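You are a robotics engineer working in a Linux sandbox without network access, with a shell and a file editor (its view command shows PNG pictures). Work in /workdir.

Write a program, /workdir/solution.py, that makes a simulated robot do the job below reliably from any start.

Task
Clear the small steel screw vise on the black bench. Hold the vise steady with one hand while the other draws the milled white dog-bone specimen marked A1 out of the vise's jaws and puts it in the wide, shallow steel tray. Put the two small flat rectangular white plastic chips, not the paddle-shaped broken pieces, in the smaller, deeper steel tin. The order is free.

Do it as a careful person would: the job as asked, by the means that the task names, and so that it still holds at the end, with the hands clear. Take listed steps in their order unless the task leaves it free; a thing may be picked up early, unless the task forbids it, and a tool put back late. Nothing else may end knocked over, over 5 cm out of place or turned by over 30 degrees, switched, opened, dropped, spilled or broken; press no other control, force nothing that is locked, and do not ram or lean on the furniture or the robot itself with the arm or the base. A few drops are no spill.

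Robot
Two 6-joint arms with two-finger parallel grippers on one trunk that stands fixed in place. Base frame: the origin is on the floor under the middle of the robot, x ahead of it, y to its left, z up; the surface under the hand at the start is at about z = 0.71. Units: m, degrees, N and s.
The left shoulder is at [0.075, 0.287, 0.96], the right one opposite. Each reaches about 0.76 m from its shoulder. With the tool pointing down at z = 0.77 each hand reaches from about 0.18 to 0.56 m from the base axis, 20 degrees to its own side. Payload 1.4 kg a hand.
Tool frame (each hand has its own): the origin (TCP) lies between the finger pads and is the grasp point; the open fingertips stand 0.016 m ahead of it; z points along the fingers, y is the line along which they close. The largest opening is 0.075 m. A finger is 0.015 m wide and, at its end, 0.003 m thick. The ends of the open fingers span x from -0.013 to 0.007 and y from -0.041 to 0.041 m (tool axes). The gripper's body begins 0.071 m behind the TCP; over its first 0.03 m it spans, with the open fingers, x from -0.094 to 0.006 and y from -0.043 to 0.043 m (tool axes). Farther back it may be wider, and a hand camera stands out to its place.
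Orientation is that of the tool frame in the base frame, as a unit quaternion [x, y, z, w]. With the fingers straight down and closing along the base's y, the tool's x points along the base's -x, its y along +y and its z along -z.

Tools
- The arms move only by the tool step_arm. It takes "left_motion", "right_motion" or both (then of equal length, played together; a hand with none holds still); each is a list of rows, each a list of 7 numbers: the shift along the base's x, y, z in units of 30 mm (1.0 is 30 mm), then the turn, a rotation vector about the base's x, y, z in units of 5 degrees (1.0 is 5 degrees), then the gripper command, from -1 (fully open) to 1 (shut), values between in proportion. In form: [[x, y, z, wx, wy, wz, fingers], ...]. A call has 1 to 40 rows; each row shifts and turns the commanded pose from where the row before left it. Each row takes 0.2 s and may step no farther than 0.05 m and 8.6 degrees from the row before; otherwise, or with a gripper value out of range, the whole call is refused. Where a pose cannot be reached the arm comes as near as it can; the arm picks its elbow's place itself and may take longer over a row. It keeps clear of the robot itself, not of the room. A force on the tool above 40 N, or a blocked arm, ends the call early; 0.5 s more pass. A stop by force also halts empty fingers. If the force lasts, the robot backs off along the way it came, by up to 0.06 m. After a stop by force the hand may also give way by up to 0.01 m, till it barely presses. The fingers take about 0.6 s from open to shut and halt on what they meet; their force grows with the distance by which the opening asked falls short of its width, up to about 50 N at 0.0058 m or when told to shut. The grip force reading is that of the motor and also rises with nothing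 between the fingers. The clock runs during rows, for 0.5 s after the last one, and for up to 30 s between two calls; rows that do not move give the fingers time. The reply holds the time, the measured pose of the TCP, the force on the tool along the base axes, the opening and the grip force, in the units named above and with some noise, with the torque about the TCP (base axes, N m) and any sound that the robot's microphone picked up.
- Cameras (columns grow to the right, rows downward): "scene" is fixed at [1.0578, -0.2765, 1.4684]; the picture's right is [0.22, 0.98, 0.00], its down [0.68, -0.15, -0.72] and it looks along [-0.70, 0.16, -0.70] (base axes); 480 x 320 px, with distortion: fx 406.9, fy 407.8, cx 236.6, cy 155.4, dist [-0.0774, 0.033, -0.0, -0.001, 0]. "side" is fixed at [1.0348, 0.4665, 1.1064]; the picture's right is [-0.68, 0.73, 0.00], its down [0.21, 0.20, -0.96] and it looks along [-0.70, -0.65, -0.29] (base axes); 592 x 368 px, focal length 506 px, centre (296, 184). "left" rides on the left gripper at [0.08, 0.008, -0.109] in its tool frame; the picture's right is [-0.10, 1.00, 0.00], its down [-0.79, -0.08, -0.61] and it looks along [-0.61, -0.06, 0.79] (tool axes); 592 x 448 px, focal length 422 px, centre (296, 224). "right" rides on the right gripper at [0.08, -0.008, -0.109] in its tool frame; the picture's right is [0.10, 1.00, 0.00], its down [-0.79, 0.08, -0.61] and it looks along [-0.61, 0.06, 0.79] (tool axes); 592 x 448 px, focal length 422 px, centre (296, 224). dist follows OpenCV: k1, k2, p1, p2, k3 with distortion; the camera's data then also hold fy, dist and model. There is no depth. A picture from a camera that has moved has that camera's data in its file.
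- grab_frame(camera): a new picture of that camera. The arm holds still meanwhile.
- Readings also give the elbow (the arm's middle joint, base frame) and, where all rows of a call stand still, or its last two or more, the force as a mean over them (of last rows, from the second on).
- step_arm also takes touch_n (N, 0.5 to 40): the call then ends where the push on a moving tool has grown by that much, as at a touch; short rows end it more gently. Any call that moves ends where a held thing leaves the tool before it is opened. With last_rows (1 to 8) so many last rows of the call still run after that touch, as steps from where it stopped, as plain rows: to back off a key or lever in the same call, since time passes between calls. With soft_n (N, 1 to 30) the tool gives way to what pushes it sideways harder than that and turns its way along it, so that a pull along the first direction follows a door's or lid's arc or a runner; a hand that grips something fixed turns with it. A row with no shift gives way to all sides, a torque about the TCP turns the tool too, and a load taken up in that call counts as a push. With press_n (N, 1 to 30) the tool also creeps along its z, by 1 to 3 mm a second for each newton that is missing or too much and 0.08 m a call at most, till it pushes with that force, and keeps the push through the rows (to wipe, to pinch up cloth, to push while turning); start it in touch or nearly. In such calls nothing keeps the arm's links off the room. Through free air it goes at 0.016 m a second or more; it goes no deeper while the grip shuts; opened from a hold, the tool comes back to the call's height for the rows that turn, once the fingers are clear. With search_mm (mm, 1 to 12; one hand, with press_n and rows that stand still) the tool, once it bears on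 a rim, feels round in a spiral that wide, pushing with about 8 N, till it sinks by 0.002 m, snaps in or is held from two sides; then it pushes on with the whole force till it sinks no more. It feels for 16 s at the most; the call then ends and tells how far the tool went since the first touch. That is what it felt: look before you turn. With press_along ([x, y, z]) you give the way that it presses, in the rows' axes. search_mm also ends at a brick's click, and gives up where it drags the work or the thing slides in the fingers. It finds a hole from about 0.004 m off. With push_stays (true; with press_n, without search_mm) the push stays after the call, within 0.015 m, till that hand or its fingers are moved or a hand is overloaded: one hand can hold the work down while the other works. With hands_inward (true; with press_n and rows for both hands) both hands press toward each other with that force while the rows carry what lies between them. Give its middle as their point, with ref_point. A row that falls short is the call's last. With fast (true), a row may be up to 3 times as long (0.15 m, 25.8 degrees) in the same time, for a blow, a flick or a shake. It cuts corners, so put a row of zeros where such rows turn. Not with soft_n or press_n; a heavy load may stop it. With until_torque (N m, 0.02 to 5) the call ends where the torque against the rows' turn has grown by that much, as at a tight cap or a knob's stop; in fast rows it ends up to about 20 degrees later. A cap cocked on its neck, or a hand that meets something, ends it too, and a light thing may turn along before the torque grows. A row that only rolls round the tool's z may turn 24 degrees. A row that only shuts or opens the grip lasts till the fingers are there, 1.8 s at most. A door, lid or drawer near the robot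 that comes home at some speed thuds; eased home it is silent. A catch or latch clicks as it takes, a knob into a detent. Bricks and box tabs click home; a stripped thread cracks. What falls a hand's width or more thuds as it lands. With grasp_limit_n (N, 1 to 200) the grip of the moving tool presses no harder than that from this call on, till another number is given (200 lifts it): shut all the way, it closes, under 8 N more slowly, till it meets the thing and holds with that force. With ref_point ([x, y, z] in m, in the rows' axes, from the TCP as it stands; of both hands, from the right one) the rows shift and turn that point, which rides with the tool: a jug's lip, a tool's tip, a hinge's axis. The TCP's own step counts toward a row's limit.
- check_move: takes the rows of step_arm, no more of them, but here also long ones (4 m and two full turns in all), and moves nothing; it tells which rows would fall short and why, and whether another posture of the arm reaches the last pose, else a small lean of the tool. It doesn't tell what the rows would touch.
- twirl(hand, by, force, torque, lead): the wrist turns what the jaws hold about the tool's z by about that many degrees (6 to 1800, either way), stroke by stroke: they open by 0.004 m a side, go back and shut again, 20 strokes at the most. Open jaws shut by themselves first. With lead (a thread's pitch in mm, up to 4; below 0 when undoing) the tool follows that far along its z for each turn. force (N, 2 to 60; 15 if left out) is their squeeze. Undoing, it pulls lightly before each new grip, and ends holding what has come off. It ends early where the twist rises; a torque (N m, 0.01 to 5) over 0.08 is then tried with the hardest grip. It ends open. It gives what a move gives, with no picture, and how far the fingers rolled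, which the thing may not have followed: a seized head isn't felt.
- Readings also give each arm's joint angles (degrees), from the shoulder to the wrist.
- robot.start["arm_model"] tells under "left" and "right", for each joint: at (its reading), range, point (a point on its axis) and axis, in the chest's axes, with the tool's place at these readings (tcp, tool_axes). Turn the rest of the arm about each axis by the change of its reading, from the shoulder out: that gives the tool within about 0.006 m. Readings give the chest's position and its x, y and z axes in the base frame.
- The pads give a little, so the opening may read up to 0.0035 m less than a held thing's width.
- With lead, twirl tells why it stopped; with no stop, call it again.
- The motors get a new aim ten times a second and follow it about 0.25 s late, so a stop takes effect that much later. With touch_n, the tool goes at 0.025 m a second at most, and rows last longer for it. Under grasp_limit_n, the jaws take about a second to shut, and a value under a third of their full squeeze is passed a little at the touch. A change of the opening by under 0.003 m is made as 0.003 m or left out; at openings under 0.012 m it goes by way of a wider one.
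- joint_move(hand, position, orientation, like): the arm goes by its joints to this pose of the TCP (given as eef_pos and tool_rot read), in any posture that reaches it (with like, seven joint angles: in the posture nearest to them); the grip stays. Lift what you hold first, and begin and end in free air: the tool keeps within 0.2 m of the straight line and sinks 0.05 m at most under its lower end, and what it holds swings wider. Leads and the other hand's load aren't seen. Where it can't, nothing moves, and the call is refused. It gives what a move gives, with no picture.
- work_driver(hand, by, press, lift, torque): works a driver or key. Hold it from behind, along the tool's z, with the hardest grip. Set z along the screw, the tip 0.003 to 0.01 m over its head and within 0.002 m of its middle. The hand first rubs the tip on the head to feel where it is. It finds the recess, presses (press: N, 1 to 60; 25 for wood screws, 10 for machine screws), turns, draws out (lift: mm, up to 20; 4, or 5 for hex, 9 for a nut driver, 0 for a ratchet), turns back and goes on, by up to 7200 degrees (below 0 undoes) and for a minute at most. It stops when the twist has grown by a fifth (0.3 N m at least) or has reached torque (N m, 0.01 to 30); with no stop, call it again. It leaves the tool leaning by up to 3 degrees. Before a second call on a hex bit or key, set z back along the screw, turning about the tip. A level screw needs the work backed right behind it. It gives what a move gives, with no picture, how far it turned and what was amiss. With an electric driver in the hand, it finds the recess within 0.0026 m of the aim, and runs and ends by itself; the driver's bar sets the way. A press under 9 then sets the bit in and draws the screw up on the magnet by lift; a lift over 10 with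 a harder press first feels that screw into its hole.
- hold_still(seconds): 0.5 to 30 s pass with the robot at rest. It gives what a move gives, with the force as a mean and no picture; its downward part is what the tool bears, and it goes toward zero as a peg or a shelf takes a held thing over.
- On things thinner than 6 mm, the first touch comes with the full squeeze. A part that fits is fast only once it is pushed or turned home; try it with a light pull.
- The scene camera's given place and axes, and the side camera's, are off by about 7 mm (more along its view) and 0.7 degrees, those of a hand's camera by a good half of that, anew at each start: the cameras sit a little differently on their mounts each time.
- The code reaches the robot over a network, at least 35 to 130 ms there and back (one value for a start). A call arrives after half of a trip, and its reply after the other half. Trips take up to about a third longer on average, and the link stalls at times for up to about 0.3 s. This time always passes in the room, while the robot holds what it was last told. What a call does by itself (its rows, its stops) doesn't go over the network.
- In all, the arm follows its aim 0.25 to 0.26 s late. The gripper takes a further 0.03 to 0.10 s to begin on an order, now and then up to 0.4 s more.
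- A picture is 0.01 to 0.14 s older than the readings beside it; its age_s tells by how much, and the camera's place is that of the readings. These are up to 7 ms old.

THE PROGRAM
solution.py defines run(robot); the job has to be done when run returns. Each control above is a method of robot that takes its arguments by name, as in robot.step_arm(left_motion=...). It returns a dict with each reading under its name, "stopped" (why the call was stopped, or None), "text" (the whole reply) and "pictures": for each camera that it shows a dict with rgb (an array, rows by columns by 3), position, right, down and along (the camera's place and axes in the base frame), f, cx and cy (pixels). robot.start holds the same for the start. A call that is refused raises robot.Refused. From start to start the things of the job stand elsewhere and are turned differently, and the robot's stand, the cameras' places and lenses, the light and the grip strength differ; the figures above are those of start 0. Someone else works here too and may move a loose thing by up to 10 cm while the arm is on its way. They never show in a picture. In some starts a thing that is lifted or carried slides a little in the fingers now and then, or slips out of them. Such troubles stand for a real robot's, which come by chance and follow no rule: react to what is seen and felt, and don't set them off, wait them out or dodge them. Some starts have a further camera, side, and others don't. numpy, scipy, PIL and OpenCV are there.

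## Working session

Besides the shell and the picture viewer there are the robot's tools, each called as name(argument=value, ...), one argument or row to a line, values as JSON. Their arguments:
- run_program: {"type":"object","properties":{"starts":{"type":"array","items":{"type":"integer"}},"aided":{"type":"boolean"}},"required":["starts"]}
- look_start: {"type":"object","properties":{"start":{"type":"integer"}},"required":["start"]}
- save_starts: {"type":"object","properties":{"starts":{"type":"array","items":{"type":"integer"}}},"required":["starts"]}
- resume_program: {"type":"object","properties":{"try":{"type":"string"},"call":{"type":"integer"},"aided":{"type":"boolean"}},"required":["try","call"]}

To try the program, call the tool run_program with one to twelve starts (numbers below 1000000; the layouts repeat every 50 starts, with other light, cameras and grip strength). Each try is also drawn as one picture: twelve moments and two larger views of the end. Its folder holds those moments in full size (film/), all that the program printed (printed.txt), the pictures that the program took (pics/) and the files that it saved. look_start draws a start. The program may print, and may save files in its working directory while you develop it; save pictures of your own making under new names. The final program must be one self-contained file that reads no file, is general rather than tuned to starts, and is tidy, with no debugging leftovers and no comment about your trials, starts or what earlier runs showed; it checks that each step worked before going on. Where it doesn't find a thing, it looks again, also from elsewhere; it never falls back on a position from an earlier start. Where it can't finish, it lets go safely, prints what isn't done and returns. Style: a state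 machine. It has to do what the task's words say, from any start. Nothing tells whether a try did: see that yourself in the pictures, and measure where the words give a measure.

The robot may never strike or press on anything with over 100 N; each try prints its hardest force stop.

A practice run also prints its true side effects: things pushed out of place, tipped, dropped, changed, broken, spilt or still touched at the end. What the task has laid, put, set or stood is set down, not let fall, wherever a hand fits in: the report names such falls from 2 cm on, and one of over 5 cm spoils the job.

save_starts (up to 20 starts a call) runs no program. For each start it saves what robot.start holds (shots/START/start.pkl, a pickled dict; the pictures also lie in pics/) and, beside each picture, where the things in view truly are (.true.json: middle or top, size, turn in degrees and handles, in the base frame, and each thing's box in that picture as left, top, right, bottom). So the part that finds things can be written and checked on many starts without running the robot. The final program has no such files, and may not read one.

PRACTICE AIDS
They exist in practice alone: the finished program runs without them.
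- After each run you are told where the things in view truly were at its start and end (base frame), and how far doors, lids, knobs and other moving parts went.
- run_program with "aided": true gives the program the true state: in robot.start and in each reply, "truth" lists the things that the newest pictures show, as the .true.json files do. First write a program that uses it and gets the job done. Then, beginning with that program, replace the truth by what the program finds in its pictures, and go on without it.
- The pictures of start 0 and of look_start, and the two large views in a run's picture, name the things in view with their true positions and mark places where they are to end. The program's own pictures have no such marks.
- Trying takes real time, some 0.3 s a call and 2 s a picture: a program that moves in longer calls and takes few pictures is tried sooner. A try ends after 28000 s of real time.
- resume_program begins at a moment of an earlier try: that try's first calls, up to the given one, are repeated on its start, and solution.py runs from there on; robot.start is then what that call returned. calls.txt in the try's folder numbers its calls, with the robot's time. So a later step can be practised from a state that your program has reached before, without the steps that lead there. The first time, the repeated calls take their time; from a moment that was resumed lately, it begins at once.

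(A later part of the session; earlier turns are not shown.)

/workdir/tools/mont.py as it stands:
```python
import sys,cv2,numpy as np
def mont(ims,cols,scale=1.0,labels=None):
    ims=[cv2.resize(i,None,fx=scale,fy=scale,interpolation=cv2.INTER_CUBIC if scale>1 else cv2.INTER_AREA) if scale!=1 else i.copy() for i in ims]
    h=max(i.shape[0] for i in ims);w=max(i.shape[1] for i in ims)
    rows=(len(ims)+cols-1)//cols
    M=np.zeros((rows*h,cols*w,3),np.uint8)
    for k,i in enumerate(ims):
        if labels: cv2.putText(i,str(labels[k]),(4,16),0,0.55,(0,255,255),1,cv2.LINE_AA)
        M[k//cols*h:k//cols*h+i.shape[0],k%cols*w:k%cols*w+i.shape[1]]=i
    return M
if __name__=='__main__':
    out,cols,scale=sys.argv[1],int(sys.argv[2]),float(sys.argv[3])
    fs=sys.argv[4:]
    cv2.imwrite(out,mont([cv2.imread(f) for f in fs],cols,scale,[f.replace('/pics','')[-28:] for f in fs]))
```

View /workdir/runs/046_start41/film.png

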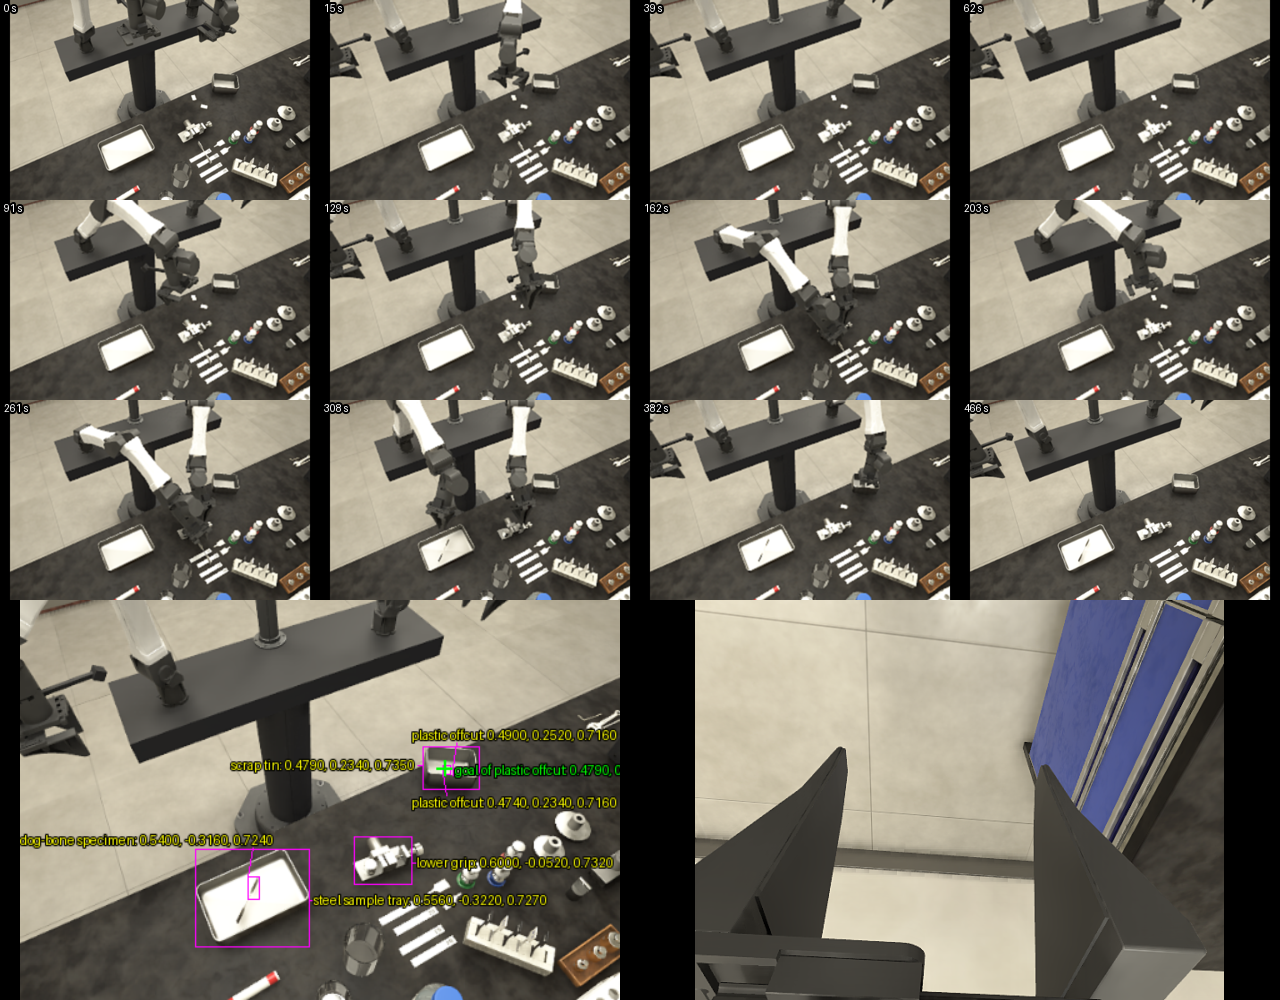

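View /workdir/runs/046_start46/film.png

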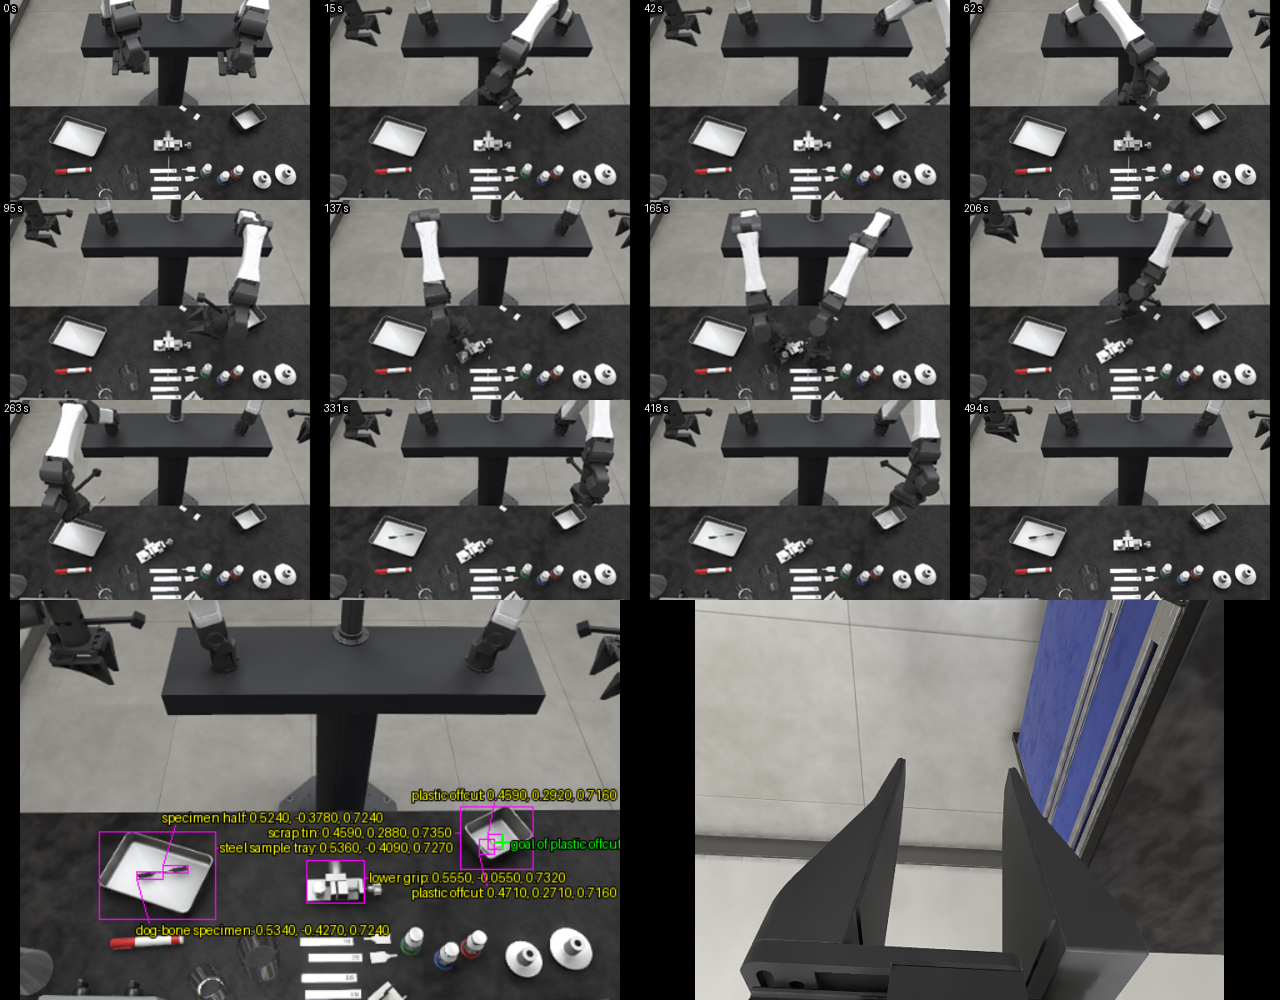

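```bash
cd /workdir && P=runs/046_start41/pics; python3 tools/mont.py v/a.png 3 0.85 $P/071_left.png $P/086_right.png $P/114_right.png $P/116_right.png $P/132_left.png $P/146_right.png; python3 tools/mont.py v/b.png 4 0.8 $(for s in 40 41 42 43 44 45 46 47 48 49; do ls runs/046_start$s/film/11_*; done); ls runs/046_start46/pics/*.png | xargs -n1 basename | tr '\n' ' '; echo; sed -n 38,62p runs/046_start46/calls.txt | cut -c1-150; echo; sed -n 84,114p runs/046_start41/calls.txt | cut -c1-150
```

```text
000_left.png 000_right.png 000_scene.png 000_side.png 002_left.png 005_right.png 006_scene.png 007_scene.png 010_left.png 012_left.png 015_left.png 017_left.png 018_scene.png 020_left.png 023_left.png 025_left.png 028_left.png 033_right.png 035_right.png 038_right.png 039_scene.png 041_right.png 044_right.png 046_right.png 049_right.png 056_left.png 060_left.png 067_right.png 082_left.png 109_left.png 128_right.png 133_right.png 152_right.png 170_right.png 176_left.png 198_left.png 216_left.png 221_left.png 244_left.png 261_left.png 265_left.png 271_right.png 292_left.png 
38 78.1 s step_arm
39 78.2 s grab_frame
40 86.2 s step_arm
41 95.4 s step_arm
42 97.9 s step_arm
43 99.1 s step_arm
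44 99.1 s grab_frame
45 101.8 s step_arm
46 106.2 s step_arm
47 106.2 s grab_frame
48 121.3 s step_arm
49 129.3 s step_arm
50 131.7 s step_arm
51 132.8 s step_arm
52 132.9 s grab_frame
53 137.2 s step_arm
54 138.2 s step_arm
55 139.2 s step_arm
56 140.1 s step_arm
57 141.1 s step_arm
58 142.0 s step_arm
59 143.0 s step_arm
60 145.5 s step_arm
61 153.0 s step_arm
62 155.8 s step_arm

84 178.2 s step_arm
85 180.5 s step_arm
86 181.6 s step_arm
87 183.2 s step_arm
88 185.2 s step_arm
89 191.8 s step_arm
90 194.9 s step_arm
91 194.9 s grab_frame
92 198.7 s step_arm
93 198.8 s grab_frame
94 203.3 s step_arm
95 203.4 s grab_frame
96 207.3 s step_arm
97 207.4 s grab_frame
98 210.9 s step_arm
99 211.0 s grab_frame
100 216.0 s step_arm
101 216.1 s grab_frame
102 225.8 s step_arm
103 235.1 s step_arm
104 237.3 s step_arm
105 238.5 s step_arm
106 238.6 s grab_frame
107 242.6 s step_arm
108 243.5 s step_arm
109 244.5 s step_arm
110 245.5 s step_arm
111 246.5 s step_arm
112 247.5 s step_arm
113 248.5 s step_arm
114 250.1 s step_arm
```

View /workdir/v/a.png

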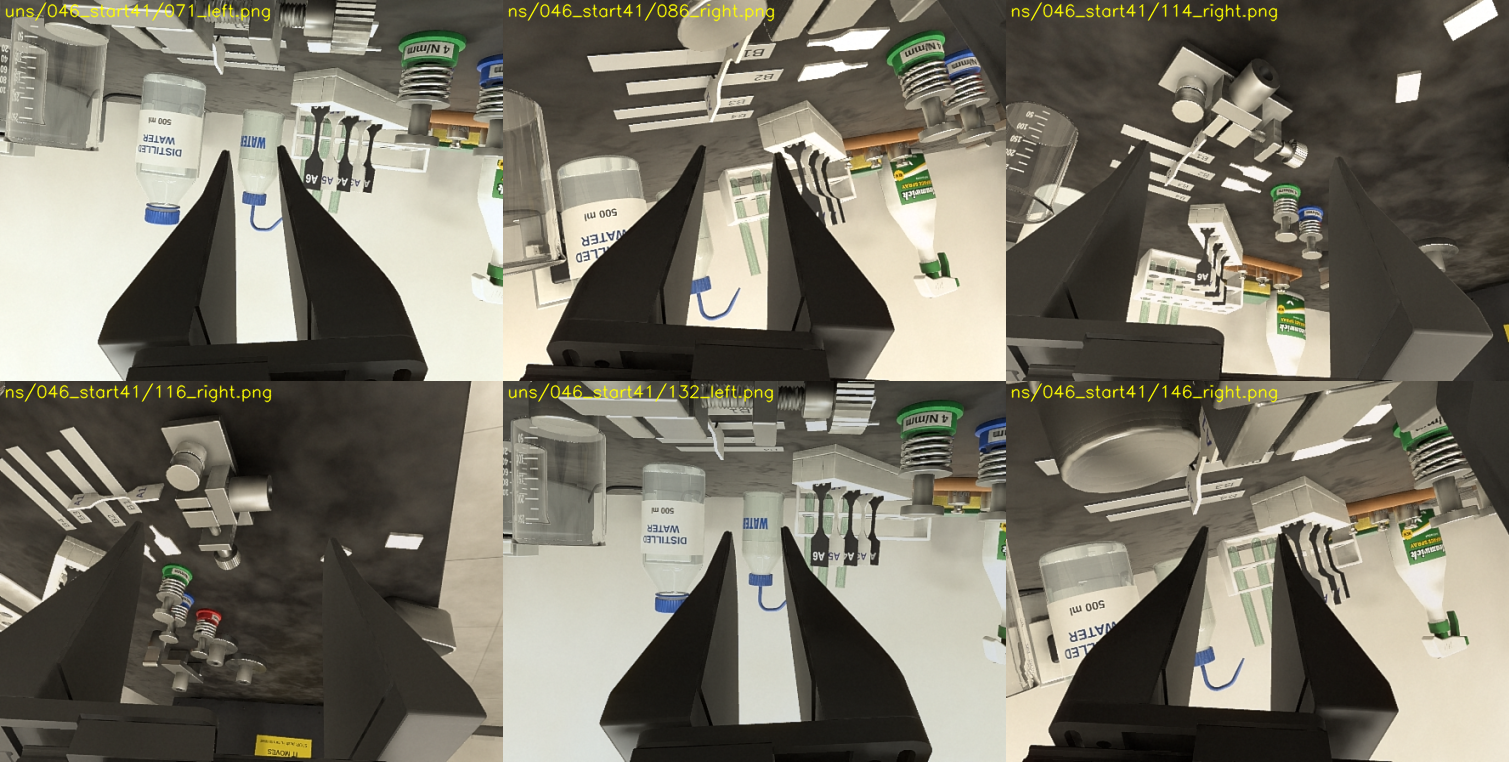

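View /workdir/v/b.png

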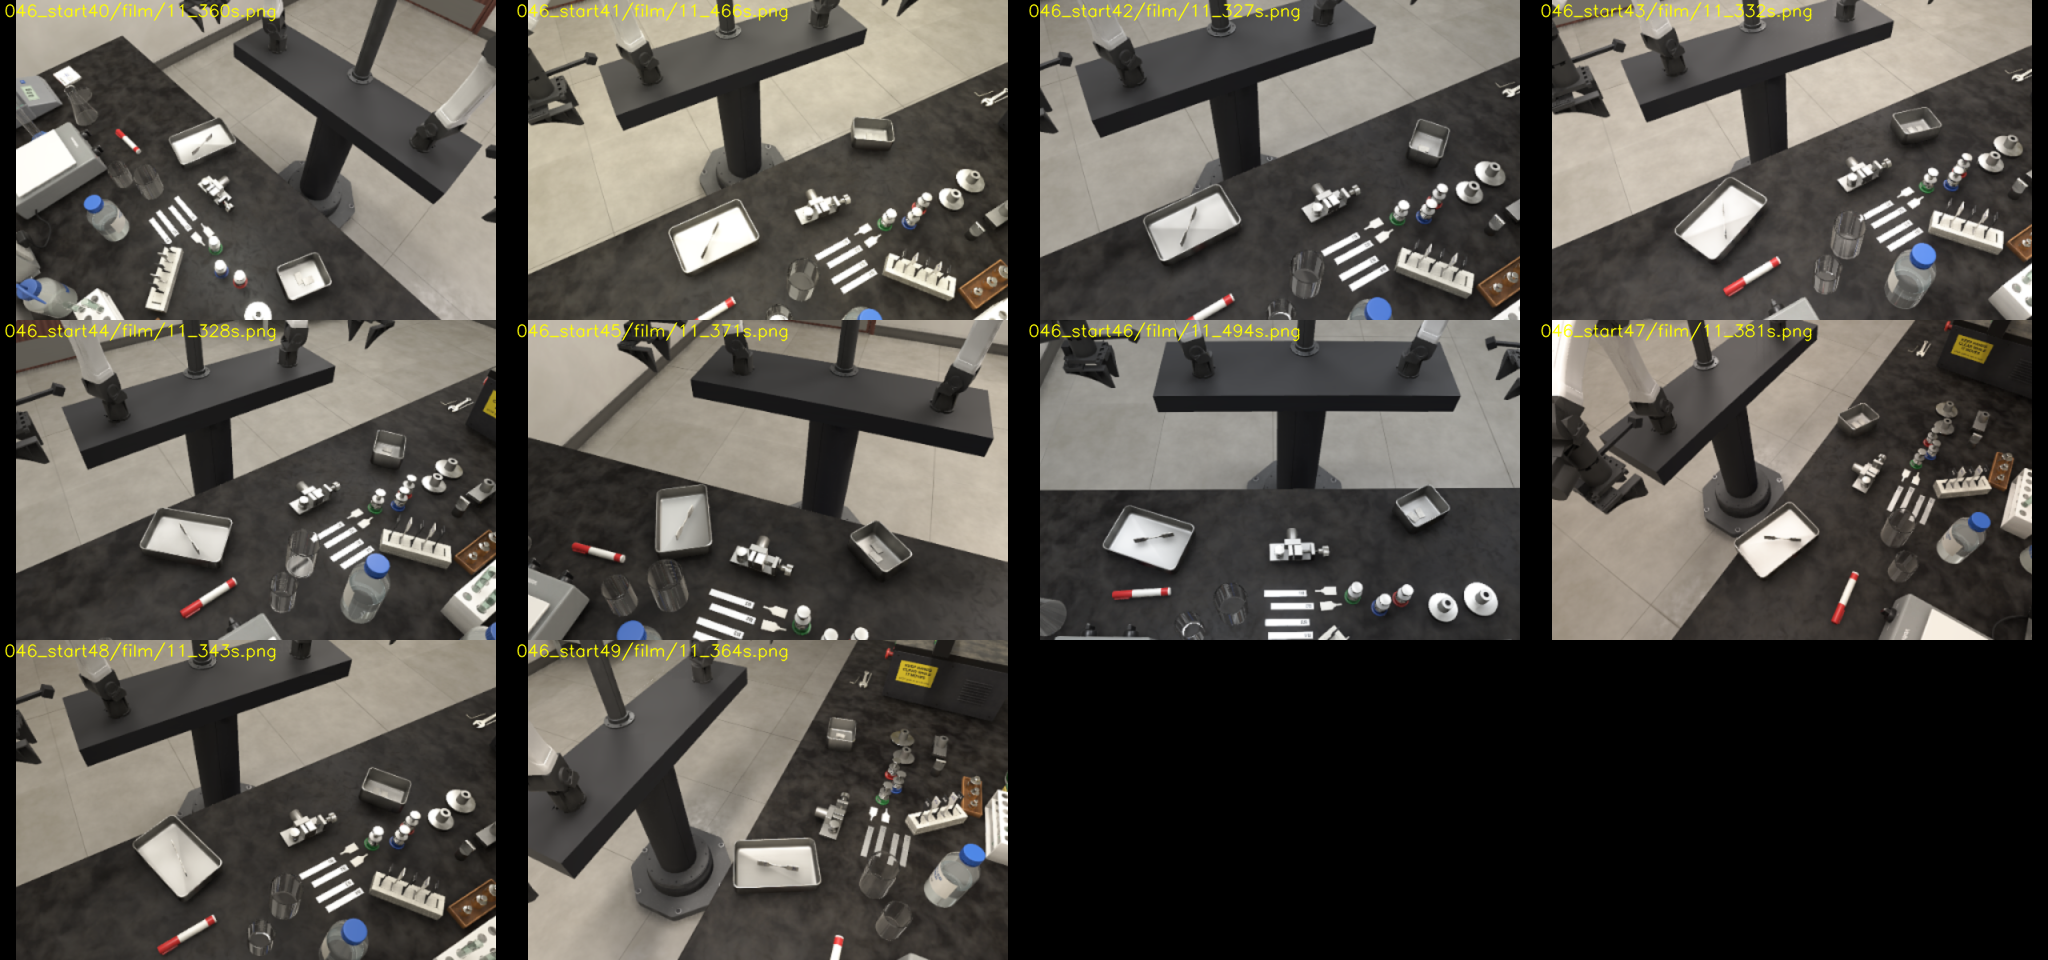

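```bash
cd /workdir && P=runs/046_start46/pics; python3 tools/mont.py v/a.png 3 0.8 $P/038_right.png $P/056_left.png $P/060_left.png $P/067_right.png $P/082_left.png $P/109_left.png; cmp solution.py runs/046_start40/solution.py && echo "solution.py is the file that was tested"
```

```text
solution.py is the file that was tested
```

View /workdir/v/a.png

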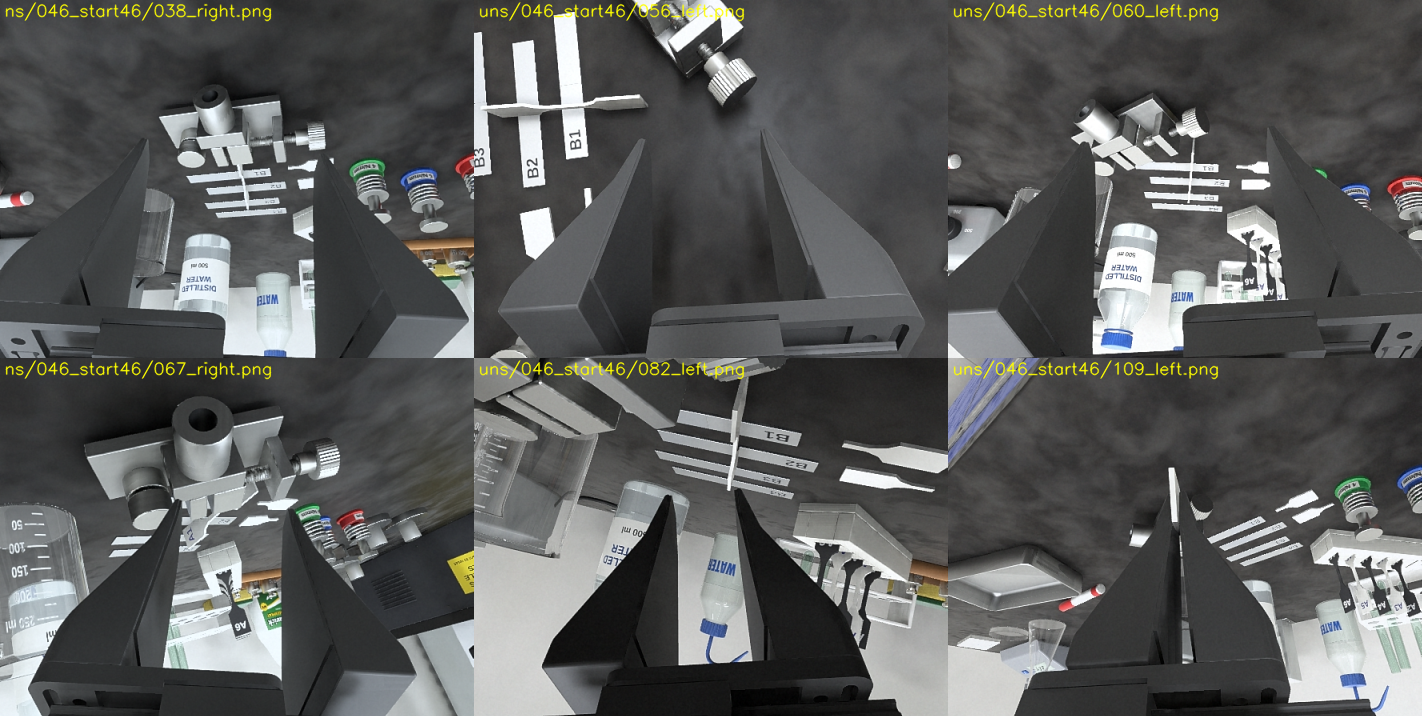

